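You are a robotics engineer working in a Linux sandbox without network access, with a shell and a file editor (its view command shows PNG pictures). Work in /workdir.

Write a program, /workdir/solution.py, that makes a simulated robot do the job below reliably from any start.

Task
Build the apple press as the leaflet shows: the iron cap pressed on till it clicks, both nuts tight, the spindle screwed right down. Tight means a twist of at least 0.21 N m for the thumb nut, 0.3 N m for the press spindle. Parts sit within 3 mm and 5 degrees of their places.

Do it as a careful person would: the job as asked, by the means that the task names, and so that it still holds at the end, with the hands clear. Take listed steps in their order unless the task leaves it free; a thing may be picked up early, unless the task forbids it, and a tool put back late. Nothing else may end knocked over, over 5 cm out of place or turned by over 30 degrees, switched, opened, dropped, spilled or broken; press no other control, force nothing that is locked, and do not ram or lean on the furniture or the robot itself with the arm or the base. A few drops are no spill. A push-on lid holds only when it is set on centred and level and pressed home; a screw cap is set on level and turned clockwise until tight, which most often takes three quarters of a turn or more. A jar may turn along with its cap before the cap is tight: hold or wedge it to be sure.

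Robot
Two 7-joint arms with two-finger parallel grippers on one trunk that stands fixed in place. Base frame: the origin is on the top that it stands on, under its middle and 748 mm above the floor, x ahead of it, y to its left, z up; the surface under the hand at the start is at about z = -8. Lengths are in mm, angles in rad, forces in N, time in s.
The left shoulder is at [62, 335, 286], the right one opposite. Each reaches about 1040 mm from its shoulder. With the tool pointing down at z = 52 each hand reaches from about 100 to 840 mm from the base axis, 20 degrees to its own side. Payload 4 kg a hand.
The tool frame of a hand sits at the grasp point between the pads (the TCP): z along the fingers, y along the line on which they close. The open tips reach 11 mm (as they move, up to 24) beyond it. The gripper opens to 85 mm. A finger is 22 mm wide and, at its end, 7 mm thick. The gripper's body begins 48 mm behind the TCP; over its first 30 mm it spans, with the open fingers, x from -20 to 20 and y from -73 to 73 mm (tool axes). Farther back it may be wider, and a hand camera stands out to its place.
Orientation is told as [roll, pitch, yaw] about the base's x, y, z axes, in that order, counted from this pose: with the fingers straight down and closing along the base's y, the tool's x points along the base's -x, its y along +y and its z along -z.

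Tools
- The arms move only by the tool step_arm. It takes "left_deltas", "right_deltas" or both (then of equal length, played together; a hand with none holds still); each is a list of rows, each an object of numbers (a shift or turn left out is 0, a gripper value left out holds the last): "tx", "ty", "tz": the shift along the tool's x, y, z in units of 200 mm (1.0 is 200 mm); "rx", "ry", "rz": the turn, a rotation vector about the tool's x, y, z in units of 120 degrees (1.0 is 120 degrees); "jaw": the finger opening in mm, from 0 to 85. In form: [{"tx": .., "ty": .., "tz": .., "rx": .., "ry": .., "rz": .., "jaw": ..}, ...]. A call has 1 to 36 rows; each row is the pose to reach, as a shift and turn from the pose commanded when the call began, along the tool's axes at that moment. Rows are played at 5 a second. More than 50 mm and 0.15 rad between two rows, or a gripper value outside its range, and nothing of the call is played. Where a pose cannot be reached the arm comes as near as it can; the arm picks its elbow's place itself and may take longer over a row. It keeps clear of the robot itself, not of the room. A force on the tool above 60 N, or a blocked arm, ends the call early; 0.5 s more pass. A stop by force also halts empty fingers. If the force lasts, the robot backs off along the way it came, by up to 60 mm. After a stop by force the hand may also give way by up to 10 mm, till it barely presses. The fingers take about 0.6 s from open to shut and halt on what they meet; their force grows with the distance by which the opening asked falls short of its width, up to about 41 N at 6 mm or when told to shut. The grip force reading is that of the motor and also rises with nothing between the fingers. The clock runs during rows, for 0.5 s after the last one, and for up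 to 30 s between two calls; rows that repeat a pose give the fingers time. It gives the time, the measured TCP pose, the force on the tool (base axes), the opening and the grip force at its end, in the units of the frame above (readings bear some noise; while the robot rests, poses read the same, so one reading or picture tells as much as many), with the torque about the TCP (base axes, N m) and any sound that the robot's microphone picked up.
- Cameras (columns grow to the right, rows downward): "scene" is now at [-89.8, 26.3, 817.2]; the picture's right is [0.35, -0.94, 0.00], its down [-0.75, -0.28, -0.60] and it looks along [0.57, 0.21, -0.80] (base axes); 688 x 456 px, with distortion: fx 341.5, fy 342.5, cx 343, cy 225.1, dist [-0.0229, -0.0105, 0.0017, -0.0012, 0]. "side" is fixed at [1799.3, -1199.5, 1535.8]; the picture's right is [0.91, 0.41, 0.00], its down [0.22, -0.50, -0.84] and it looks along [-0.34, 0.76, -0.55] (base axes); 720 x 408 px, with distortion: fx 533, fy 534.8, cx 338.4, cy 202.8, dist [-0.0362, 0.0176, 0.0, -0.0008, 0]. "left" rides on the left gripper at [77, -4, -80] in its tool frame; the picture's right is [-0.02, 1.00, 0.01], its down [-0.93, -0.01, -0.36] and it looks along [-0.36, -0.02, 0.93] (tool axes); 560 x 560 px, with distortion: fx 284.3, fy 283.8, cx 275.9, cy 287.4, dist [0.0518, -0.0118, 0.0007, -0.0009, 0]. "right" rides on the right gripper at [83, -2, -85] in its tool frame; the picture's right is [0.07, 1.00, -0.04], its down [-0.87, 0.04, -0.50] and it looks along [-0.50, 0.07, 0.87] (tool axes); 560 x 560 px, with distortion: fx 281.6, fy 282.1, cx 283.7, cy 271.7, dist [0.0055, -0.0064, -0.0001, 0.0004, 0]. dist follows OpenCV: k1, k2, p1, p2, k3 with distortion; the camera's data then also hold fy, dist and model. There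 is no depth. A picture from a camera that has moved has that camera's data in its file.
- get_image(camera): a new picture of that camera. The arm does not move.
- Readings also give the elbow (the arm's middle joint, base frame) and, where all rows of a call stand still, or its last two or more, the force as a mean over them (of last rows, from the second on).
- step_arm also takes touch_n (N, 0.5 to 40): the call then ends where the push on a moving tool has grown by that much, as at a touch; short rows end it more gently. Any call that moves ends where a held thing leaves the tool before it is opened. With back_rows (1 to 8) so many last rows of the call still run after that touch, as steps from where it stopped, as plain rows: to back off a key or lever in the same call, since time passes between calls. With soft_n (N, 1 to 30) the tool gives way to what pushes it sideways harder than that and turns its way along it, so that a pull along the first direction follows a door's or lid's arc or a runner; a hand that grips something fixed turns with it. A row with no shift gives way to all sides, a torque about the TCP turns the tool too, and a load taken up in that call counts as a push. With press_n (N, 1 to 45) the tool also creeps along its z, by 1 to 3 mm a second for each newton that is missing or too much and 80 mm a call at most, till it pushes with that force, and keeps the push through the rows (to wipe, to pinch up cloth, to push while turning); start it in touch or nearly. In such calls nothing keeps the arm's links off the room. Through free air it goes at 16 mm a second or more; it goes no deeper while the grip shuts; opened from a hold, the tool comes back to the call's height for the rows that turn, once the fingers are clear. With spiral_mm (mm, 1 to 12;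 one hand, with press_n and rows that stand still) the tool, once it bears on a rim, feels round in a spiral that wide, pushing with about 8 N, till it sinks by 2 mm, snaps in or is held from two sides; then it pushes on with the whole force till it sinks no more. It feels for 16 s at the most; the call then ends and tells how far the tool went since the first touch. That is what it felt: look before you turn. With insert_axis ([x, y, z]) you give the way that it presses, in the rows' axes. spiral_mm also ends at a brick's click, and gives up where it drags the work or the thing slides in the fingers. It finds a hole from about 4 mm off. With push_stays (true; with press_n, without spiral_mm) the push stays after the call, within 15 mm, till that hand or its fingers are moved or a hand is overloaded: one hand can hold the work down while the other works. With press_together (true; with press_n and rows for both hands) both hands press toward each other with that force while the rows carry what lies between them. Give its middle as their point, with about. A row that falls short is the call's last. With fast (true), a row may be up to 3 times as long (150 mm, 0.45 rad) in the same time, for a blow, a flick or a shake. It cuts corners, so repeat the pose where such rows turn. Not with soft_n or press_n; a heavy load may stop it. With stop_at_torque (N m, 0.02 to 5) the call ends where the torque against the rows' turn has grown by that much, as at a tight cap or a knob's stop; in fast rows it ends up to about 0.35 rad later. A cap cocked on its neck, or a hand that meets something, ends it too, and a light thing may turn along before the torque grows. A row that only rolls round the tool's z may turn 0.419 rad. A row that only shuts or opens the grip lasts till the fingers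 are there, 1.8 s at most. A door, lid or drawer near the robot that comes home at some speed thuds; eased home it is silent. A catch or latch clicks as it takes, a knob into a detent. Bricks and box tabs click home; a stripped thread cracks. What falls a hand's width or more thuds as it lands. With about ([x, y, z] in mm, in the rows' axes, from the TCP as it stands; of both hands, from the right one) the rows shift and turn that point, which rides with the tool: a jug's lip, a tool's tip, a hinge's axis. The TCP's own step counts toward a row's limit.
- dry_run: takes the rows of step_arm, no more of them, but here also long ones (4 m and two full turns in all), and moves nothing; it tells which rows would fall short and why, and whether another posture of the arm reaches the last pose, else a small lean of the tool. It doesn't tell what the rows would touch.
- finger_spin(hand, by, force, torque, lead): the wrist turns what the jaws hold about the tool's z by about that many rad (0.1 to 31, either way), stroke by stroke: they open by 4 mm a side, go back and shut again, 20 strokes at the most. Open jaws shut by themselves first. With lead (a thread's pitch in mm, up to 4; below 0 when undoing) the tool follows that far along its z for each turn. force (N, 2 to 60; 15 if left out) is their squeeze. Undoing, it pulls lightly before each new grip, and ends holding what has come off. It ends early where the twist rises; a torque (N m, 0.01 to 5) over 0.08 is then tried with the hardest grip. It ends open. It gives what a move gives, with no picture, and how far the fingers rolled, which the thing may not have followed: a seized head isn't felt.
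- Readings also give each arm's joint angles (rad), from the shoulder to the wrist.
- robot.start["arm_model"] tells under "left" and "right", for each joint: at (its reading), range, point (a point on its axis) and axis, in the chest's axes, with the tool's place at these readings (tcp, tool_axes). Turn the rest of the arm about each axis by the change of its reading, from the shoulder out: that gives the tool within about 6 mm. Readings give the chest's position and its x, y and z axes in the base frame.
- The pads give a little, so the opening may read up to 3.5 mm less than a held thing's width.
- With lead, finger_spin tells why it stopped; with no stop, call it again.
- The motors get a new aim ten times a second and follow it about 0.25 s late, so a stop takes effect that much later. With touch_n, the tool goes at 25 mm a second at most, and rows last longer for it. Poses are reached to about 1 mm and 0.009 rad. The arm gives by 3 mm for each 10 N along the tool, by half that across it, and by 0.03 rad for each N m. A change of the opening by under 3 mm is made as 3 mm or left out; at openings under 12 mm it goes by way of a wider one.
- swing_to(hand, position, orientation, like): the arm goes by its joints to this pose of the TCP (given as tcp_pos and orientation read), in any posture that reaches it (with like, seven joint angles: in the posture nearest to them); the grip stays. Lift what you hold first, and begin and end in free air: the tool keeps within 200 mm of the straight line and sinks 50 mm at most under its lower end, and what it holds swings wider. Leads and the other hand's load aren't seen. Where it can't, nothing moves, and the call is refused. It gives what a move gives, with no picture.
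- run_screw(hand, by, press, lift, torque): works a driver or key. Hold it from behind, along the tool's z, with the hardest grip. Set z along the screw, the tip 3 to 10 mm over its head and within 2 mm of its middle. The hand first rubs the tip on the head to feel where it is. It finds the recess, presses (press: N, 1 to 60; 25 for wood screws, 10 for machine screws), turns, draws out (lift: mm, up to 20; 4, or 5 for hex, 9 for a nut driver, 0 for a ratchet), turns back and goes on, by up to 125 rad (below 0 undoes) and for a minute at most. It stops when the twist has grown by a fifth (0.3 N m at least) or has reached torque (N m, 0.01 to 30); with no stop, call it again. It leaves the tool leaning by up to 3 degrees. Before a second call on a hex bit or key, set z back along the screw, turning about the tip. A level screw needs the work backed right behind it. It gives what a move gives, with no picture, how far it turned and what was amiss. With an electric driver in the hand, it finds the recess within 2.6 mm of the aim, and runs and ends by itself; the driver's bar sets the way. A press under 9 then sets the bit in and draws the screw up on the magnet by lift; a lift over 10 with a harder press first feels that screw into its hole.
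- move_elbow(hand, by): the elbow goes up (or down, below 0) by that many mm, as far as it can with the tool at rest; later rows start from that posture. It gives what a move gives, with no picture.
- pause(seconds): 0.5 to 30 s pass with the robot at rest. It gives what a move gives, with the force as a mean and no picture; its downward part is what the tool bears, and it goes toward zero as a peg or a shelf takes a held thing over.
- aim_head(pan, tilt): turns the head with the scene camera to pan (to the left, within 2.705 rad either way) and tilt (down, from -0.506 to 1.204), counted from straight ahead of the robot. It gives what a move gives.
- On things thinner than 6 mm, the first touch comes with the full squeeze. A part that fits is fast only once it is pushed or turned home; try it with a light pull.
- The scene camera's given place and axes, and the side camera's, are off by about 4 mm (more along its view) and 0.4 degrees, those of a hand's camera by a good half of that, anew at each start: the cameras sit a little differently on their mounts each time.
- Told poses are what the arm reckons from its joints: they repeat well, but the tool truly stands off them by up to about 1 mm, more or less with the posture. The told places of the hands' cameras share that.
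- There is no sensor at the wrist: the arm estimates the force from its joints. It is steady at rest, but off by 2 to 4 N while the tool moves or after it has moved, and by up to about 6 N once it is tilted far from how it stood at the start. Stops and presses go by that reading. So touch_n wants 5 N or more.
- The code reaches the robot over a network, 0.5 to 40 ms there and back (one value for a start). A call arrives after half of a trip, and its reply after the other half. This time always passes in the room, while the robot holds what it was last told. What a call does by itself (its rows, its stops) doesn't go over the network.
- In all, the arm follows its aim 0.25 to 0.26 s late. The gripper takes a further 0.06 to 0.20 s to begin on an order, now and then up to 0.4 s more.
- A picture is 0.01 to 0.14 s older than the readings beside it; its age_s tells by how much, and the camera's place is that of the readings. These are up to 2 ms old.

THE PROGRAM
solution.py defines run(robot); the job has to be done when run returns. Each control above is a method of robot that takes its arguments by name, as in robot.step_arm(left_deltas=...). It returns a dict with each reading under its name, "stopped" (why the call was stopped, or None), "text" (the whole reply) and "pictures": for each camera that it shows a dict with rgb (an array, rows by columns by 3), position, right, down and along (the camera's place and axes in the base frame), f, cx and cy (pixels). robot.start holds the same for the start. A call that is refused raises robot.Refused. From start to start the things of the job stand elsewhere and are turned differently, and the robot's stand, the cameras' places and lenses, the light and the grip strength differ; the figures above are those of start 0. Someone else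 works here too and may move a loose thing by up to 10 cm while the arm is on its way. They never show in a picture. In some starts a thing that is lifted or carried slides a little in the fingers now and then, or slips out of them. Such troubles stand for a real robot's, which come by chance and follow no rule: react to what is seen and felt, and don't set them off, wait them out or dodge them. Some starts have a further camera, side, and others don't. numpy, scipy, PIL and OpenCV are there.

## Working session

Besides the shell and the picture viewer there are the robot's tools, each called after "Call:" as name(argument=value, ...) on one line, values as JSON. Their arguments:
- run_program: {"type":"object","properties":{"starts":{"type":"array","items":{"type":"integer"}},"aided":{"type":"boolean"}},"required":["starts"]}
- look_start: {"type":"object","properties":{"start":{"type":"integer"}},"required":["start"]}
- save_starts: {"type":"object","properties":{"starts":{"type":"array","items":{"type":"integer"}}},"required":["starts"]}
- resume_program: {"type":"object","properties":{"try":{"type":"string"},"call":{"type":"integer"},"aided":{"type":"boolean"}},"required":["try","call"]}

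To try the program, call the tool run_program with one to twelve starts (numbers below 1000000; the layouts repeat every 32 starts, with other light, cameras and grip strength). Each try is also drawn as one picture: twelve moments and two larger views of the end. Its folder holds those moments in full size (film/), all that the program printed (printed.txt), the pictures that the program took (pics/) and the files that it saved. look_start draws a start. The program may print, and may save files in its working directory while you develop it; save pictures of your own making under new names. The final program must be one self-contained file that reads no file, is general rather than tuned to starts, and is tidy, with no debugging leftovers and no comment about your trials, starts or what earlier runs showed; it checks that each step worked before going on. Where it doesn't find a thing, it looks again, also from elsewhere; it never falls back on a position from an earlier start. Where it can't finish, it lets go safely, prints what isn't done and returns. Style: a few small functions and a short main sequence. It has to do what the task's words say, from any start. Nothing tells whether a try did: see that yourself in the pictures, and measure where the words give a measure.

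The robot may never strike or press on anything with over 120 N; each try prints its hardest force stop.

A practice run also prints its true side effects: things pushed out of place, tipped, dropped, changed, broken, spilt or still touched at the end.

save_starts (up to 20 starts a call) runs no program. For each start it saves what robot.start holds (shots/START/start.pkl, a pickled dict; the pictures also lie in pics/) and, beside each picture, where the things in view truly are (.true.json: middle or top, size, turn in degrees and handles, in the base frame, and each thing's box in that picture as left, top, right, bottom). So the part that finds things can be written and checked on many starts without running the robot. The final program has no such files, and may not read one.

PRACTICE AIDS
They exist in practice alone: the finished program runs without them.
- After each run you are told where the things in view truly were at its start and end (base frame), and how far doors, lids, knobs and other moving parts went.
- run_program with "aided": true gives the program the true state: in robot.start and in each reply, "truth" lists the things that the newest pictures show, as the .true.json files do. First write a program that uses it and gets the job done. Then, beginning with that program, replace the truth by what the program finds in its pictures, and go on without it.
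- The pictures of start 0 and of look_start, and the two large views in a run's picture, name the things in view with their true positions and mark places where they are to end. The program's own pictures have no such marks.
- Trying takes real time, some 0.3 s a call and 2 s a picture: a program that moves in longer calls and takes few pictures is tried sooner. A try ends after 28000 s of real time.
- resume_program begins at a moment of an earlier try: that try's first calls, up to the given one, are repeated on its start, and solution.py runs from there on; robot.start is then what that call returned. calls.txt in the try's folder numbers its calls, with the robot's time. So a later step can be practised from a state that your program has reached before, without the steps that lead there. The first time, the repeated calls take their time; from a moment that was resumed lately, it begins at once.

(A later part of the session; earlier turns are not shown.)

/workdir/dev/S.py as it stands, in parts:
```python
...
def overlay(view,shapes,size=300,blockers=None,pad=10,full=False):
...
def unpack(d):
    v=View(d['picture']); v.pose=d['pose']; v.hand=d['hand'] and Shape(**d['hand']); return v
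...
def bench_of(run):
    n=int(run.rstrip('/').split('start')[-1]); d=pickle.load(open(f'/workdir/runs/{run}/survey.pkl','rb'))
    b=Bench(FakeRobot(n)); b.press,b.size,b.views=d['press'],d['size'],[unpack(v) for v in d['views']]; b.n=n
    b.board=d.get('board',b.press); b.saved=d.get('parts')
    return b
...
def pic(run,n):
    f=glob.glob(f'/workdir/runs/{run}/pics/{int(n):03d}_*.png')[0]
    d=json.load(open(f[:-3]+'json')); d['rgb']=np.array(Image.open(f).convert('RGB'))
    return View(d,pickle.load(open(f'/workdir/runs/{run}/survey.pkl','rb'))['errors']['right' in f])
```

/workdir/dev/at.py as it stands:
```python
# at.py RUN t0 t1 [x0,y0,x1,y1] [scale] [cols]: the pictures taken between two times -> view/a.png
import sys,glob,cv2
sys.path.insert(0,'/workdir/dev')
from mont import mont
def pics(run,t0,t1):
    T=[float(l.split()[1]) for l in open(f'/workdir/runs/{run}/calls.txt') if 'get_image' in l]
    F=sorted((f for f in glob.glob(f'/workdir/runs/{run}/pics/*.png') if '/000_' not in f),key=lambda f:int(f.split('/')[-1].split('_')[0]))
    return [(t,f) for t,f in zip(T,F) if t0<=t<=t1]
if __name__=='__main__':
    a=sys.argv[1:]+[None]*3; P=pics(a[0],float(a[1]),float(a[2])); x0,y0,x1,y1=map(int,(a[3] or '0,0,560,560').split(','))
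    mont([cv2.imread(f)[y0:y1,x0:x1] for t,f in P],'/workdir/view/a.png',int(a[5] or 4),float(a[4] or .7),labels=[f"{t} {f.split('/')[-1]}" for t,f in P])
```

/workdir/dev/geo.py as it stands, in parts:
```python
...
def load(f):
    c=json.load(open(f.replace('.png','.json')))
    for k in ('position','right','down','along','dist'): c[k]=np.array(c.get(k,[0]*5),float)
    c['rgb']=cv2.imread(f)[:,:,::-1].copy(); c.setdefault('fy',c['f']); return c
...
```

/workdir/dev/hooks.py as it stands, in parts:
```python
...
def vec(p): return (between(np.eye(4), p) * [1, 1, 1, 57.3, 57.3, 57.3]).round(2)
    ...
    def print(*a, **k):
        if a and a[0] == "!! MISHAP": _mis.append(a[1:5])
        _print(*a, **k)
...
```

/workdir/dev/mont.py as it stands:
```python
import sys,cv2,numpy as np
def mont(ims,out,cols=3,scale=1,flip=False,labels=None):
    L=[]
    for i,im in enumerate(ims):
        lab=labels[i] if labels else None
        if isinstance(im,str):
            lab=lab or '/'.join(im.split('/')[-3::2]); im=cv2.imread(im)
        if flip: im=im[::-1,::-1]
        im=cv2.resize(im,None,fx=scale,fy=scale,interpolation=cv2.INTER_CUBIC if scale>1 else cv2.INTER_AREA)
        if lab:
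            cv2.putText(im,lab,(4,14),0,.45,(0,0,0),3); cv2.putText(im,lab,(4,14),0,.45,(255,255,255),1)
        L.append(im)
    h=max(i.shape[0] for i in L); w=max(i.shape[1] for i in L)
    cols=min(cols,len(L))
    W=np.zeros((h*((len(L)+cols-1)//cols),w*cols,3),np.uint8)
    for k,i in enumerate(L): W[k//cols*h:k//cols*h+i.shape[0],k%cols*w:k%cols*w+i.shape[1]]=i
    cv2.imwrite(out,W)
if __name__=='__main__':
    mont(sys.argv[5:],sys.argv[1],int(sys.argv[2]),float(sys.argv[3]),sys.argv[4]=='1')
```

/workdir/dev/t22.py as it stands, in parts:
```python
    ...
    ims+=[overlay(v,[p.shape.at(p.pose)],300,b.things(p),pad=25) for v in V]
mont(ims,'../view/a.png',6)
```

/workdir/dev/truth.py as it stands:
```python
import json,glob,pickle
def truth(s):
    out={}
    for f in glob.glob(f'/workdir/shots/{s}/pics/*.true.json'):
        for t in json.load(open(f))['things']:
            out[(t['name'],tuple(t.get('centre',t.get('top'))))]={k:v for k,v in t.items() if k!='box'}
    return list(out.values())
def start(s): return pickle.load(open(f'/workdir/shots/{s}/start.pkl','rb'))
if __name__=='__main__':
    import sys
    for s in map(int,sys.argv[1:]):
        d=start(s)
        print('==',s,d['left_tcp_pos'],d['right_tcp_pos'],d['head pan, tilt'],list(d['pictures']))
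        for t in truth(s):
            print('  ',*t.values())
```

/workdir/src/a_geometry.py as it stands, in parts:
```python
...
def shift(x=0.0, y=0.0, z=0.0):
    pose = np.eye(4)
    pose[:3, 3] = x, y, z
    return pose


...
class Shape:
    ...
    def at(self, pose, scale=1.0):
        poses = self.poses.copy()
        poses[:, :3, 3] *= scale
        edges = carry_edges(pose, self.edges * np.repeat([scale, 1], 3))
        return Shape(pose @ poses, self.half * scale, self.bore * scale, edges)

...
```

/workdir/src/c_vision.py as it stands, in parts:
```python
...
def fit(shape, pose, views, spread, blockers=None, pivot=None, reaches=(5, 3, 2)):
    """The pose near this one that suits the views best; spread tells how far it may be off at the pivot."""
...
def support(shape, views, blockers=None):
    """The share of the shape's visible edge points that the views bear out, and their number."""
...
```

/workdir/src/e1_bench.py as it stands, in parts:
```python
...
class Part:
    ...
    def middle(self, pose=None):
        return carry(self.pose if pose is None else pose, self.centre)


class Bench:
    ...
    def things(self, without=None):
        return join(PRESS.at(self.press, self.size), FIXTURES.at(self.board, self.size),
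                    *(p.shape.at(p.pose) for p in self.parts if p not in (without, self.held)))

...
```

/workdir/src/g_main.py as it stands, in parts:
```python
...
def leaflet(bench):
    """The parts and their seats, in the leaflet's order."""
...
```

View /workdir/view/a.png

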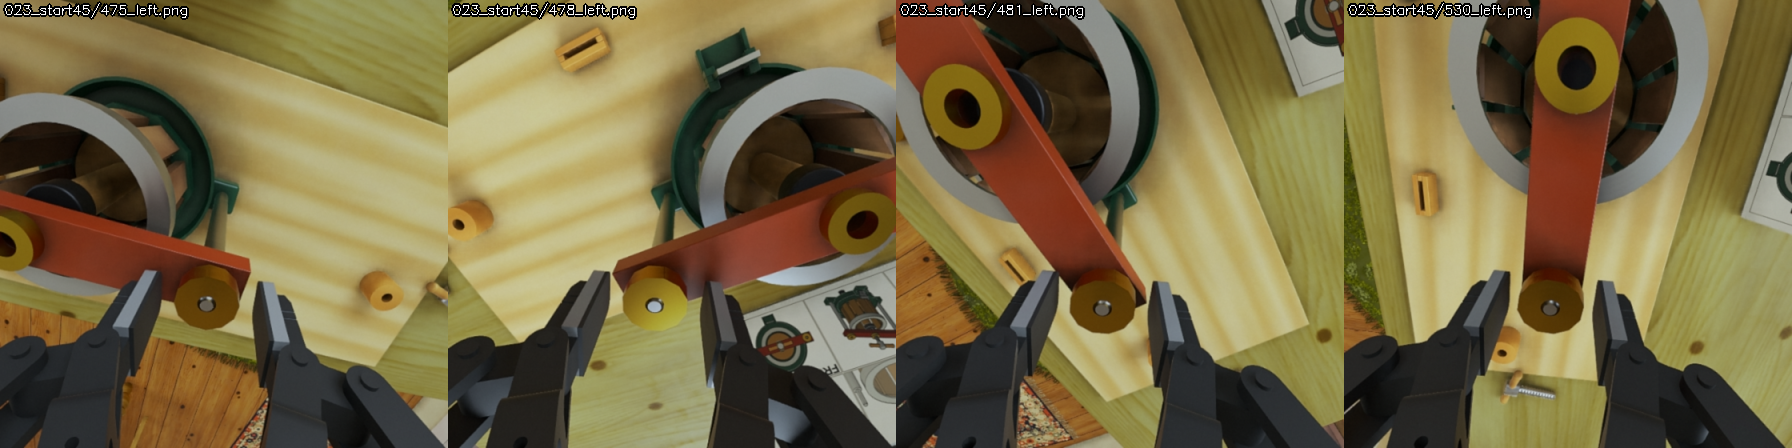

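```bash
cd /workdir/dev && cat > t23.py <<'E'
from S import *
from at import pics
r='021_start40'; b=bench_of(r); d=pickle.load(open(f'../runs/{r}/survey2.pkl','rb')); print(vec(inv(b.press)@d['press']))
b.press=d['press']; L=leaflet(b); b.parts=[Part(k,s.pose,b.size) for k,s in L[:7]]
p=Part('stave',L[7][1].pose,b.size); ims=[]
for t,f in pics(r,375,393):
    v=pic(r,f.split('/')[-1][:3]); ims.append(overlay(v,[p.shape.at(p.pose)],400,b.things(),pad=60)); print(t,support(p.shape.at(p.pose),[v],b.things()))
mont(ims,'../view/a.png',4)
for r,n in (('021_start40',8),('021_start44',6),('021_start45',8)):
    b=bench_of(r); d=pickle.load(open(f'../runs/{r}/survey2.pkl','rb')); b.press=d['press']; V=[unpack(v) for v in d['views']][:5]
    L=leaflet(b); b.parts=[Part(k,s.pose,b.size) for k,s in L[:n]]; out=[]
    for i,(k,s) in enumerate(L[:14]):
        p=b.parts[i] if i<n else Part(k,s.pose,b.size); T=b.things(p)
        sc=[support(p.shape.at(fit(p.shape,s.pose,W,(0.7,0.7,0.7,.02,.02,.03),T,shift(*p.middle()))),W,T)[0] for W in [V[:3]]+[[v] for v in V]]
        out.append(f"{k[:2]}{'+' if i<n else '-'}{sc[0]:.2f}({min(sc[1:]):.2f},{max(sc[1:]):.2f})".replace('0.','.'))
    print(r,*out)
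E
python3 t23.py
```

```text
[-0.1  -0.01  0.    0.    0.    0.1 ]
376.8 (np.float64(0.311582564875574), 92)
384.5 (np.float64(0.1447804949921068), 92)
387.7 (np.float64(0.14075502210133523), 91)
392.9 (np.float64(0.31201309057821175), 91)
021_start40 si+.58(.52,.63) ri+.84(.78,.90) st+.71(.00,.79) st+.68(.56,.78) st+.64(.00,.65) st+.64(.44,.67) st+.66(.00,.66) st+.34(.28,.46) st-.22(.05,.28) st-.13(.13,.33) st-.19(.10,.32) st-.13(.08,.17) ho-.22(.16,.27) pl-.26(.13,.38)
021_start44 si+.57(.53,.62) ri+.87(.79,.91) st+.74(.45,.77) st+.71(.00,.74) st+.64(.60,.70) st+.65(.53,.70) st-.20(.03,.35) st-.12(.08,.25) st-.21(.04,.27) st-.12(.10,.29) st-.20(.09,.30) st-.15(.09,.16) ho-.22(.12,.26) pl-.29(.18,.39)
021_start45 si+.60(.56,.66) ri+.83(.78,.88) st+.65(.00,.74) st+.65(.00,.73) st+.63(.55,.72) st+.67(.37,.76) st+.69(.59,.71) st+.63(.55,.69) st-.18(.04,.32) st-.14(.10,.39) st-.18(.10,.32) st-.11(.08,.15) ho-.21(.14,.27) pl-.25(.14,.37)
```

View /workdir/view/a.png

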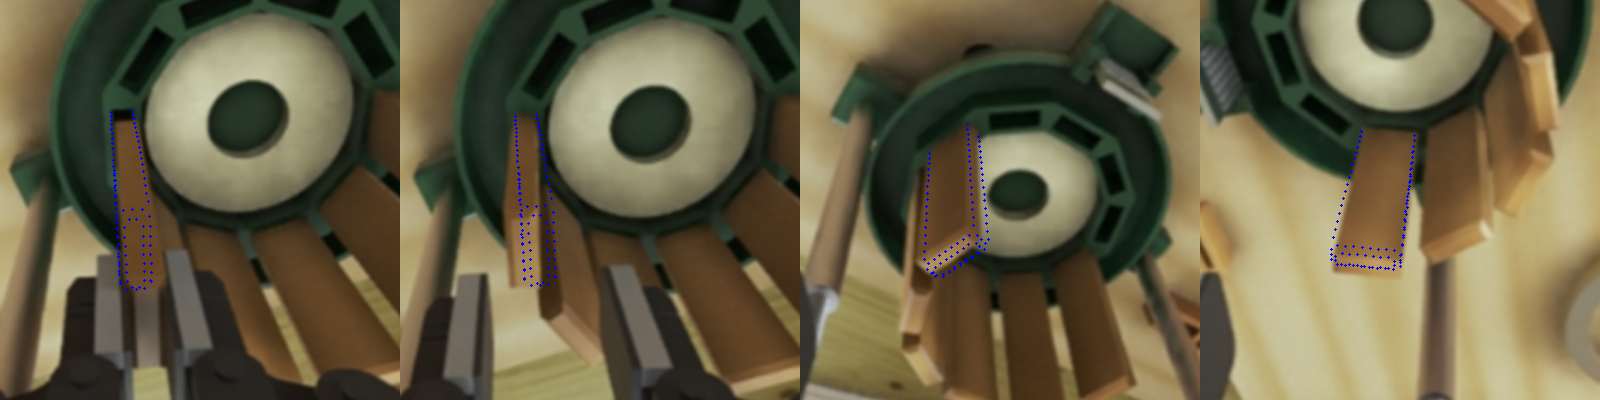

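```bash
cd /workdir && wc -l src/*.py && cat build.sh && cat src/f2_handling.py
```

```text
  181 src/a_geometry.py
  142 src/b_models.py
  198 src/c_vision.py
  201 src/d_arm.py
  142 src/e1_bench.py
   91 src/e2_search.py
   80 src/e3_survey.py
  127 src/f1_planning.py
  194 src/f2_handling.py
  108 src/g_main.py
 1464 total
#!/bin/bash
cd /workdir; cat src/*.py "$@" > solution.py; python3 -m py_compile solution.py
# ---------------------------------------------------------------- picking and placing

ASIDES = (130, 70, 230), (-70, -130, 230)


def grasp(bench, move):
    part, arm, grip, _ = move
    bench.use(arm)
    bench.tried.append((arm, part.pose @ grip.pose))
    arm.jaw = grip.free
    bench.travel(hover(part.pose @ grip.pose))
    views, others = [arm.view()], bench.things(part)
    lean = 0.03 if part.kind == "spindle" else 0.005
    pose = fit(part.shape, part.pose, views, (2, 2, 0.2, lean, lean, 0.05), others, shift(*part.middle()), (8, 4, 2))
    log("pregrasp", vec(inv(part.pose) @ pose), support(part.shape.at(pose), views, others))
    if support(part.shape.at(pose), views, others)[0] < 0.35:
        bench.refuted.append((part.kind, part.middle()))
        raise Failed(f"the {part.kind} is no longer where it was")
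    part.pose, goal = pose, pose @ grip.pose
    arm.slide((goal + hover(goal)) / 2, 8)
    arm.slide(goal, touch_n=10)
    say(arm, "at", goal)
    if arm.pose[2, 3] > goal[2, 3] + 3:
        raise Failed(f"the fingers met something beside the {part.kind}")
    arm.set_jaw(grip.shut)
    say(arm, "shut %.1f" % grip.width, goal)
    if grip.width and abs(arm.opening - grip.width) > 3.4:
        arm.set_jaw(max(grip.free, arm.opening + 8))
        raise Failed(f"the fingers missed the {part.kind}")
    bench.held, bench.hold, bench.grip = part, inv(grip.pose), grip


def sight_hold(bench, views, trust):
    """Measures how the held part sits in the fingers.  A slide has to show by more than trust to be believed."""
    arm, part, things = bench.arm, bench.held, bench.things()
    pads, found = arm.pose @ shift(z=14), []
    spread = (1, 0.3, 1, 0.02, 0.02, 0.02) if part.kind == "spindle" else (1, 0.3, 1, 0.003, 0.02, 0.005)
    for slid in itertools.product((0, 3, -3), [0], (0, 3, 6, -3), [0], (0, 0.06, -0.06), [0]):
        pose = fit(part.shape, about(pads, np.array(slid)) @ arm.pose @ bench.hold, views, spread, things, pads, (4, 2))
        found.append((support(part.shape.at(pose), views, things)[0] - trust * any(slid), pose))
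    pose = fit(part.shape, max(found, key=lambda f: f[0])[1], views, spread, things, pads, (3, 2))
    score = support(part.shape.at(pose), views, things)[0]
    log("hold", vec(inv(pads) @ pose @ inv(bench.hold) @ shift(z=14)), round(score, 2), round(found[0][0], 2))
    if score < 0.3:
        raise Failed(f"the {part.kind} does not show in the fingers")
    bench.hold = inv(arm.pose) @ pose


def sight_seat(bench, pose, views):
    """Where a seat is for the arm in this posture, by the press or the holders that the views show."""
    blockers = join(bench.held.shape.at(bench.arm.pose @ bench.hold), bench.things())
    in_press = norm((pose - bench.press)[:2, 3]) < 100
    host = bench.assembly() if in_press else FIXTURES.at(bench.board, bench.size)
    place = fit(host.at(inv(pose)), pose, views, (0.7, 0.7, 0.4, 0, 0, 0.003), blockers, reaches=(4, 2))
    score, count = support(host.at(place @ inv(pose)), views, blockers)
    log("host", vec(inv(pose) @ place), (score, count))
    if in_press and score < 0.3 and count > 50:
        raise Failed("the press is no longer where it was")
    return place


def put(bench, seat):
    """Lowers the held part into the seat, and returns where it found the seat."""
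    arm = bench.arm

    def height():
        return (arm.pose @ bench.hold)[2, 3] - place[2, 3]

    bench.travel(shift(z=seat.lead + ABOVE) @ seat.pose @ inv(bench.hold))
    for trust in (0.12, 0.04, 0):
        views = [arm.view()]
        sight_hold(bench, views, trust)
        place = sight_seat(bench, seat.pose, views)
        arm.creep(bench.hold, place, seat.lead + np.array([8, 5, 2]))
        arm.lift(-height() - 3, 3, touch_n=8)
        log("down", vec(inv(place) @ arm.pose @ bench.hold), arm.force)
        if arm.opening < 1 or "blocked" in (arm.reply["stopped"] or ""):
            raise Failed(f"the {bench.held.kind} was lost or the arm was blocked")
        if height() > seat.slack and seat.lead:
            arm.press(8, spiral_mm=4, insert_axis=(-arm.pose[2, :3]).tolist())
            say(arm, "spiral")
            log("down", vec(inv(place) @ arm.pose @ bench.hold))
        if height() <= seat.slack:
            return place
        arm.lift(seat.lead + ABOVE - height(), 6)
    raise Failed(f"the {bench.held.kind} does not go into its place")


def release(bench):
    arm, part = bench.arm, bench.held
    part.pose, bench.held = arm.pose @ bench.hold, None
    arm.set_jaw(bench.grip.free)
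    arm.slide(hover(arm.pose), 12)


def study(bench, part):
    """Looks from several sides at how a part rests."""
    middle = part.middle()
    views = [bench.look(middle, middle + offset, any_arm=True) for offset in ((-70, 100, 230), *ASIDES)]
    score, part.pose = Search(bench, views).polished(part, part.pose, bench.things(part), 12)
    log("studied", vec(part.pose), round(score, 2))


def confirm(bench, part, place):
    """Sees that the part stands in its seat; in doubt it looks from two more places."""
    views, others, middle = [bench.arm.view()], bench.things(part), part.middle(place)
    if part.kind in PITCHES:
        place = frame(place[:3, 3], Z, part.pose[:3, 0])
    for offset in (None, *ASIDES):
        if offset:
            views.append(bench.look(middle, middle + offset))
        pose = fit(part.shape, place, views, (0.7, 0.7, 0.7, 0.02, 0.02, 0.03), others, shift(*middle))
        log("seated", vec(inv(place) @ pose), support(part.shape.at(pose), views, others))
        if (support(part.shape.at(pose), views, others)[0] > 0.42 and norm(part.middle(pose) - middle) < 2.5
                and norm(between(place, pose)[3:]) < 4 * DEG):
            part.pose = pose
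            return
    raise Failed(f"the {part.kind} does not sit in its place")


def click_on(bench, cap):
    """Presses the cap down with the finger tips, harder and harder, till it is heard to click home."""
    arm = bench.arm
    bench.touch(carry(cap.pose, 18 * Z))
    for force in (15, 25, 35, 45):
        arm.press(force)
        if arm.heard_click:
            break
    else:
        arm.lift(-2.5, 1)
    say(arm, f"click {(arm.pose[2, 3] - tip_reach(0) - bench.press[2, 3]) / bench.size:.1f}")
    arm.lift(20, 5)
    arm.jaw = 60
    arm.lift(20)
    if not any(arm.heard_click for arm in bench.arms):
        raise Failed("the cap did not click")


# ---------------------------------------------------------------- screwing

def twist(arm, place, angle, **options):
    """Turns the hand clockwise about the place's axis, and tells whether it was stopped."""
    angles = np.linspace(0, angle, int(abs(angle) / 0.14) + 2)[1:]
    return arm.play([swung(arm.pose, place, a) for a in angles], **options)["stopped"]


def regrip(bench, place):
    """Opens, turns back by a step that the part's shape allows, looks how far down the part is, and shuts again.

    Returns where the seat was found.
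    """
    arm, part, grip, things = bench.arm, bench.held, bench.grip, bench.things()
    step, rise = (PI, 22) if part.kind in OBLONG else (PI / 6, 2)
    back = (arm.stance(arm.pose)[6] + 2.98) // step * step
    pose, level = arm.pose @ bench.hold, frame(arm.pose[:3, 3], -Z, arm.pose[:3, 0])
    arm.set_jaw(grip.width + 11)
    arm.play([shift(z=rise) @ level @ turn(Z * -a) for a in (0, *np.linspace(0, back, int(back / 0.125) + 2))])
    views, bench.hold = [arm.view()], inv(arm.pose) @ pose
    place = sight_seat(bench, place, views)
    expected = frame(np.r_[place[:2, 3], pose[2, 3]], Z, pose[:3, 0])
    pose = fit(part.shape, expected, views, (0.2, 0.2, 1.5, 0.005, 0.005, 0.05 * (part.kind in OBLONG)), things)
    log("stands", vec(inv(place) @ pose), vec(inv(expected) @ pose), support(part.shape.at(pose), views, things), (place - level)[:2, 3])
    if support(part.shape.at(pose), views, things)[0] < 0.25:
        raise Failed(f"the {part.kind} has not taken the thread")
    heading = swung(level, place, -back - between(expected, pose)[5])[:3, 0]
    arm.slide(frame(np.r_[place[:2, 3], pose[2, 3] + grip.pose[2, 3]], -Z, heading), 12)
    arm.set_jaw(0)
    bench.hold = inv(arm.pose) @ pose
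    return place


def screw_down(bench, place, tight):
    """Turns the held part, by strokes and near its seat by small steps, till it takes well over the tight twist."""
    arm, pitch = bench.arm, PITCHES[bench.held.kind]
    torques, firm = [], 0
    for _ in range(24):
        while (left := 2.85 - arm.stance(arm.pose)[6]) > 0.02:
            torques.append(arm.torque[2])
            load = torques[-1] - np.median(torques)
            firm = firm + 1 + (load > tight + 0.3) if load > tight + 0.12 else 0
            if firm >= 2:
                return
            free = ((arm.pose @ bench.hold)[2, 3] - place[2, 3] - 1.2) / pitch * 2 * PI - 1
            if free > 0.5 and load < 0.25:
                twist(arm, place, min(left, free, 3.2), press_n=4, stop_at_torque=0.4)
                say(arm, f"stroke {arm.stance(arm.pose)[6]:.2f} {(arm.pose @ bench.hold)[2, 3] - place[2, 3]:.1f}")
            else:
                step = min(left, 0.12 if load < 0.2 else 0.03)
                arm.play([shift(z=-step * pitch / (2 * PI)) @ swung(arm.pose, place, step)])
                print(f"{arm.torque[2]:.2f}", *extra(arm.reply), end=" ")
        place = regrip(bench, place)
    raise Failed(f"the {bench.held.kind} does not get tight")
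```

```bash
cd /workdir && cat src/g_main.py src/d_arm.py dev/hooks.py
```

```text
# ---------------------------------------------------------------- the job

def leaflet(bench):
    """The parts and their seats, in the leaflet's order."""
    across = turn(Z * PI / 2)
    sockets = [bench.press @ turn(Z * k * PI / 5) @ shift(SOCKET * bench.size, 0, FLOOR * bench.size) @ across
               for k in (5, 4, 6, 3, 7, 2, 8, 1, 9, 0)]
    return [("sieve", Seat(bench.spot(GROOVE, 0, FLOOR) @ across, 20)),
            ("ring", Seat(bench.spot(z=FLOOR), 20)),
            *(("stave", Seat(socket, 20)) for socket in sockets),
            ("hoop", Seat(bench.spot(z=129), 14, 7)),
            ("plunger", Seat(bench.spot(z=37), 110)),
            ("cap", Seat(bench.spot(z=144), 10, 6)),
            ("beam", Seat(bench.spot(z=SHOULDER) @ across, 28)),
            *(("nut", Seat(bench.spot(0, y, 188), 14, 11.5, 0.21)) for y in (POST, -POST)),
            ("spindle", Seat(bench.spot(z=158.6), 37, 29, 0.3))]


def is_in(part, seat):
    """Whether the part already stands in the seat, or on its thread."""
    off, lean = part.middle() - part.middle(seat.pose), np.arccos(min(part.pose[2, 2], 1))
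    if seat.twist:
        return norm(off[:2]) < 7 and off[2] < seat.slack and lean < 7 * DEG
    return norm(off) < 2 and lean < 3 * DEG


def bring(bench, kind, seat):
    """Takes a loose part into the seat and keeps hold of it; if it needs another grip, it is put down on the way.

    Returns where the seat was found.
    """
    parts = [part for part in bench.parts if part.kind == kind and not part.built_in]
    if not parts:
        raise Failed(f"no loose {kind} is to be seen")
    if kind == "spindle":
        study(bench, parts[0])
    for _ in range(5):
        move, last = next_move(bench, sorted(parts, key=lambda part: norm(part.middle() - bench.press[:3, 3])), seat)
        print("==", kind, move.arm.side, round(slant(move.part.pose @ move.grip.pose) / DEG), round(slant(move.grip.pose) / DEG), round(move.grip.cost, 1), last)
        grasp(bench, move)
        if is_in(move.part, seat):
            return regrip(bench, move.seat.pose) if seat.twist else move.seat.pose
        if bench.arm.lift(LIFT, 5, touch_n=18)["stopped"]:
            say(bench.arm, "lift")
            raise Failed(f"the {kind} did not come up")
        place = put(bench, move.seat)
        if last:
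            bench.move_press(place @ inv(move.seat.pose) @ bench.press)
            return place
        release(bench)
        study(bench, move.part)
    raise Failed(f"the {kind} cannot be brought to its place")


def build_in(bench, kind, seat):
    place, part = bring(bench, kind, seat), bench.held
    try:
        if seat.twist:
            screw_down(bench, place, seat.twist)
    finally:
        release(bench)
    if kind == "cap":
        click_on(bench, part)
    confirm(bench, part, place)
    part.built_in = True


def let_go(bench):
    """Puts back what the hand still holds, and draws the hand away."""
    arm = bench.arm
    if bench.held and arm.opening > 1:
        try:
            put(bench, Seat(bench.held.pose, 30, 8))
        except Failed:
            arm.lift(min(bench.press[2, 3] + 30 - arm.pose[2, 3], 0), 5, touch_n=8)
        release(bench)
    else:
        bench.held = None
        arm.slide(hover(arm.pose), 12)


def do_step(bench, number):
    """Does one step of the leaflet.  After a mishap it frees the hand, looks again and tries anew."""
    for arm in bench.arms:
        arm.heard_click = False
    for attempt in itertools.count(1):
        try:
            if attempt > 1:
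                look_again(bench, attempt)
            return build_in(bench, *leaflet(bench)[number])
        except (Failed, bench.robot.Refused) as mishap:
            print("!! MISHAP", number, attempt, repr(mishap), bench.arm.reply["time_s"], extra(bench.arm.reply))
            let_go(bench)
            if attempt == 5:
                raise


def run(robot):
    bench, done = Bench(robot), 0
    try:
        take_stock(bench, find_press(bench) + bench.look_round())
        for done in range(len(leaflet(bench))):
            do_step(bench, done)
        print("The press is built.")
    except (Failed, robot.Refused) as mishap:
        rest = dict.fromkeys(kind for kind, _ in leaflet(bench)[done:]) if bench.press is not None else SHAPES
        print(f"Not done: {', '.join(rest)} ({mishap}).")
    bench.park(bench.arm)
# ---------------------------------------------------------------- arms

UPPER_ARM, FOREARM, HAND = 421.0, 314.4, 309.6


class Arm:
    """One arm.  A stance is its wrist's radius, bearing and height, the tool's axis and the wrist's roll."""

    def __init__(self, robot, side):
        self.robot, self.side = robot, side
        joints = robot.start["arm_model"][side]["point"]
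        self.shoulder = np.r_[joints[0][:2], joints[1][2]] + robot.start["chest position"]
        self.mount_error, self.heard_click = np.eye(4), False
        self.note(robot.start)
        self.jaw = min(self.opening, 85)
        self.mount = inv(self.pose) @ View(robot.start["pictures"][side]).pose

    def note(self, reply):
        read = {name: np.array(reply[f"{self.side}_{name}"])
                for name in ("tcp_pos", "orientation", "force", "torque", "opening", "elbow")}
        self.pose = shift(*read["tcp_pos"])
        self.pose[:3, :3] = Rotation.from_euler("xyz", read["orientation"]).as_matrix() * (-1, 1, -1)
        self.force, self.torque, self.elbow = read["force"], read["torque"], read["elbow"]
        self.opening, self.reply = float(read["opening"]), reply
        self.heard_click |= bool(re.search("heard.*(snap|click)", reply["text"]))
        return reply

    def is_at(self, pose, slack):
        off = between(self.pose, pose)
        return max(norm(off[:3]), 170 * norm(off[3:])) < slack

    def rows(self, poses):
        steps = (between(np.eye(4), inv(self.pose) @ pose) / np.repeat([200, 120 * DEG], 3) for pose in poses)
        return [dict(zip(("tx", "ty", "tz", "rx", "ry", "rz"), step.tolist()), jaw=float(self.jaw)) for step in steps]

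    def play(self, poses, **options):
        for first in range(0, len(poses), 36):
            batch = poses[first:first + 36]
            self.note(self.robot.step_arm(**{f"{self.side}_deltas": self.rows(batch)}, **options))
            if self.reply["stopped"] or not self.is_at(batch[-1], 12):
                break
        return self.reply

    def slide(self, goal, pace=20.0, **options):
        """Moves straight to the goal, by pace mm a row."""
        step = between(self.pose, goal)
        count = int(max(norm(step[:3]), 330 * norm(step[3:])) / pace) + 1
        return self.play([nudged(self.pose, step * (k + 1) / count) for k in range(count)], **options)

    def lift(self, height, pace=20.0, **options):
        return self.slide(shift(z=height) @ self.pose, pace, **options)

    def creep(self, hold, place, heights):
        """Brings what it holds down toward the place in steps, each of which makes up for what it was off by."""
        self.slide(shift(z=heights[0]) @ place @ inv(hold))
        for height in heights[1:]:
            off = between(self.pose @ hold, shift(z=height) @ place)
            self.slide(nudged(self.pose @ hold, off * (0.7, 0.7, 1, 0, 0, 0.7)) @ inv(hold))

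    def set_jaw(self, opening):
        self.jaw = np.clip(opening, 0, 85)
        self.play([self.pose])

    def press(self, force, rows=4, **options):
        """Bears straight down with this force."""
        return self.play([self.pose] * rows, press_n=force, **options)

    def view(self):
        picture = self.robot.get_image(camera=self.side)["pictures"][self.side]
        return View(picture, self.mount_error, hand_shape(self.opening).at(self.pose))

    def elbow_for(self, wrist):
        span = norm(wrist - self.shoulder)
        ahead = unit(wrist - self.shoulder)
        along = (UPPER_ARM ** 2 - FOREARM ** 2 + span ** 2) / (2 * span)
        return self.shoulder + ahead * along + unit(Z - ahead * ahead[2]) * np.sqrt(max(UPPER_ARM ** 2 - along ** 2, 0))

    def unrolled(self, wrist, axis):
        """The tool's pose with the last joint in the middle of its range."""
        return frame(wrist + HAND * axis, axis, wrist - self.elbow_for(wrist))

    def stance(self, pose):
        axis = pose[:3, 2]
        wrist = pose[:3, 3] - HAND * axis
        x, y = (wrist - self.shoulder)[:2]
        rolled = pose[:3, 0] @ self.unrolled(wrist, axis)[:3, :3]
        bearing = np.arctan2(y, x)
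        return np.r_[np.hypot(x, y), bearing, wrist[2], axis @ turn(Z * bearing)[:3, :3],
                     np.arctan2(rolled[1], rolled[0])]

    def pose_at(self, stance):
        swung = turn(Z * stance[1])[:3, :3]
        wrist = self.shoulder * (1, 1, 0) + swung[:, 0] * stance[0] + Z * stance[2]
        return self.unrolled(wrist, swung @ unit(stance[3:6])) @ turn(Z * stance[6])

    def leeway(self, stance):
        """About how many mm the stance is from the end of the arm's reach; below 0 beyond it."""
        wrist = self.shoulder * (1, 1, 0) + (stance[0], 0, stance[2])
        span, forearm, axis = norm(wrist - self.shoulder), unit(wrist - self.elbow_for(wrist)), unit(stance[3:6])
        bend, hinge = np.arccos(np.clip(forearm @ axis, -1, 1)), unit(np.cross(forearm, axis))
        return min(728 - span, span - 265, stance[0] - 190,
                   200 * min(2.0 - bend, bend - 0.3, hinge[1] + 0.3, 2.9 - abs(stance[6])))

    def reaches(self, pose):
        return self.leeway(self.stance(pose)) > 0

    def clearance(self, pose, body, room):
        """How near the body at this pose, or the arm behind it, comes to the room."""
        wrist = carry(pose, -HAND * Z)
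        elbow = self.elbow_for(wrist)
        links = np.vstack([np.linspace(self.shoulder, elbow, 16)[4:], np.linspace(elbow, wrist, 10)])
        return min(gap(body.at(pose), room), room.distance(links).min() - 45)

    def raised(self, stance, height):
        """The stance with the TCP at least this high, drawn in or out as far as the reach asks."""
        stance = stance + np.eye(7)[2] * max(0, height - self.pose_at(stance)[2, 3])
        while self.leeway(stance) < 0 and abs(stance[0] - 380) > 10:
            stance[0] += 10 * np.sign(380 - stance[0])
        return stance

    def leg(self, a, b, pace):
        """Stances from a to b, in steps that move no point of the hand by much more than pace."""
        turned = abs(b[1] - a[1]) + abs(b[6] - a[6]) + 2 * norm(b[3:6] - a[3:6])
        length = norm((b - a)[:3] * (1, max(a[0], b[0]), 1)) + 130 * turned
        return np.linspace(a, b, int(length / pace) + 2)

    def leg_is_free(self, a, b, body, room, need):
        stances, k = self.leg(a, b, 4), 0
        while k < len(stances):
            clear = self.clearance(self.pose_at(stances[k]), body, room)
            if clear < need or self.leeway(stances[k]) < min(self.leeway(a), self.leeway(b), 0) - 4:
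                return False
            k += max(2, int((clear - need / 2) / 4))
        return True

    def way_up(self, pose, height, body, room):
        """Stances that lead from the pose up to the height: straight, or after a step up, back or aside."""
        start, clear = self.stance(pose), self.clearance(pose, body, room)
        need = min(14, 0.6 * clear, clear - 1)
        for length, direction in ((0, Z), *itertools.product((50, 100, 160), (Z, -pose[:3, 2], X, -X, Y, -Y))):
            step = self.stance(shift(*length * direction) @ pose)
            way = [start, step, self.raised(step, height)]
            if (self.leeway(step) >= min(self.leeway(start), 0)
                    and all(self.leg_is_free(a, b, body, room, need) for a, b in zip(way, way[1:]))):
                return way
        return None

    def route(self, goal, body, room, hazards):
        """The corners of a free way up, across and down to the goal; if it can be, across above the hazards."""
        ends, lowest = (self.pose, goal), min(self.pose[2, 3], goal[2, 3])
        heights = np.arange(lowest, max(lowest + 1, 470), 25)
        for across, height in itertools.product(((join(room, hazards), 18), (room, 6)), heights):
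            if self.leg_is_free(*(self.raised(self.stance(end), height) for end in ends), body, *across):
                up, down = (self.way_up(end, height, body, room) for end in ends)
                if up and down and self.leg_is_free(up[-1], down[-1], body, *across):
                    return up + down[::-1]
        raise Failed("no free way for the arm")

    def follow(self, corners):
        """Goes through the corners with the elbow kept on top, and tells whether it got to the last."""
        poses = [self.pose]
        for a, b in zip(corners, corners[1:]):
            if not np.allclose(a, b) or b is corners[-1]:
                fine = [self.pose_at(stance) for stance in self.leg(a, b, 2)]
                for pose in fine:
                    step, left = between(poses[-1], pose), norm(pose[:3, 3] - fine[-1][:3, 3])
                    if norm(step[:3]) > min(44, 12 + left) or norm(step[3:]) > 0.113:
                        poses.append(pose)
                poses.append(fine[-1])
        tilted = np.cumsum(norm(np.diff(np.array(poses)[:, :3, 2], axis=0), axis=1)) // 0.35
        for stretch in np.split(np.array(poses[1:]), np.flatnonzero(np.diff(tilted)) + 1):
            if self.play(stretch)["stopped"]:
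                raise Failed(self.reply["stopped"])
            if not self.is_at(stretch[-1], 12):
                return False
            if not self.is_at(stretch[-1], 3):
                self.slide(stretch[-1])
            self.raise_elbow()
            if not self.is_at(stretch[-1], 3.5):
                return False
        return True

    def raise_elbow(self):
        sag = self.elbow_for(carry(self.pose, -HAND * Z))[2] - self.elbow[2]
        if sag > 15:
            self.note(self.robot.move_elbow(hand=self.side, by=float(sag)))
            sag2 = self.elbow_for(carry(self.pose, -HAND * Z))[2] - self.elbow[2]
            if sag > 50 or sag2 > 15: log("elbow", round(sag), round(sag2), *extra(self.reply))

    def straighten(self):
        """Goes up into a posture with the elbow on top and the wrist in the middle of its range."""
        if self.pose[2, 3] < 370:
            self.lift(370 - self.pose[2, 3], 40)
        bearing = self.stance(self.pose)[1]
        pose = self.pose_at(np.r_[400, bearing, 700, -Z, 0])
        angles = Rotation.from_matrix(pose[:3, :3] * (-1, 1, -1)).as_euler("xyz")
        like = [float(-np.sign(self.shoulder[1]) * bearing), 0.3, 0, 1.3, 0, 1.5, 0]
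        self.note(self.robot.swing_to(hand=self.side, position=pose[:3, 3].tolist(), orientation=angles.tolist(),
                                      like=like))


# ---- dev hooks
import pickle, time
np.set_printoptions(suppress=True, linewidth=170, precision=2)
def vec(p): return (between(np.eye(4), p) * [1, 1, 1, 57.3, 57.3, 57.3]).round(2)
NAMES = {"oak stave": "stave", "drain ring": "ring", "spout sieve": "sieve", "basket hoop": "hoop", "wooden plunger": "plunger", "cross beam": "beam", "iron cap": "cap"}
def truth_parts(things, size):
    out = []
    for t in things:
        if t["name"] in NAMES:
            out.append(Part(NAMES[t["name"]], shift(*t["centre"][:2], t["foot_top_z"][0]) @ turn(Z * t["yaw"] * DEG), size))
    return out
def extra(r): return [l for l in r["text"].split("\n") if not l.startswith(("left_", "right_", "chest", "head", "time", "left joints", "right joints"))]
def say(arm, tag, goal=None):
    r = arm.reply
    print(f"{r['time_s']:6.1f} {tag}", "" if goal is None else (between(goal, arm.pose) * [1, 1, 1, 57.3, 57.3, 57.3]).round(2), "f", arm.force, "t", arm.torque, "o", arm.opening, r[arm.side + "_gripper_force"], extra(r))
def log(*a): print("      ", *[(round(float(x[0]), 2), x[1]) if isinstance(x, tuple) else x for x in a])
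_init = View.__init__
def _keep(self, picture, mount_error=np.eye(4), hand=None):
    _init(self, picture, mount_error, hand); self.picture = picture
View.__init__ = _keep
def pack(v): return dict(picture=v.picture, pose=v.pose, hand=v.hand and vars(v.hand))
_dumps = []
def dump(b, views):
    _dumps.append(1)
    if len(_dumps) < 4 and "FakeRobot" not in globals():
        pickle.dump(dict(press=b.press, board=b.board, size=b.size, views=[pack(v) for v in views], errors=[a.mount_error for a in b.arms], mounts=[a.mount for a in b.arms], parts=[(p.kind, p.pose, p.built_in) for p in b.parts]), open("survey.pkl" if len(_dumps) == 1 else f"survey{len(_dumps)}.pkl", "wb"))
_note = Arm.note
_events = []
def _n(self, reply):
    r = _note(self, reply)
    for l in extra(r):
        if any(w in l for w in ("heard", "leant", "blocked", "left the", "leaves", "slid", "60 N")) and reply is not self.robot.start:
            print("  **", r["time_s"], l); _events.append((r["time_s"], l[:50]))
    return r
Arm.note = _n
if "run" in globals():
    _run, _print, _mis = run, print, []
    def print(*a, **k):
        if a and a[0] == "!! MISHAP": _mis.append(a[1:5])
        _print(*a, **k)
    def run(robot):
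        t = time.time()
        try: _run(robot)
        finally: _print(" " * 2500 * ("STATE" not in globals())); _print("SUMMARY", _mis, _events, "cpu", round(time.process_time()), "real", round(time.time() - t))
```

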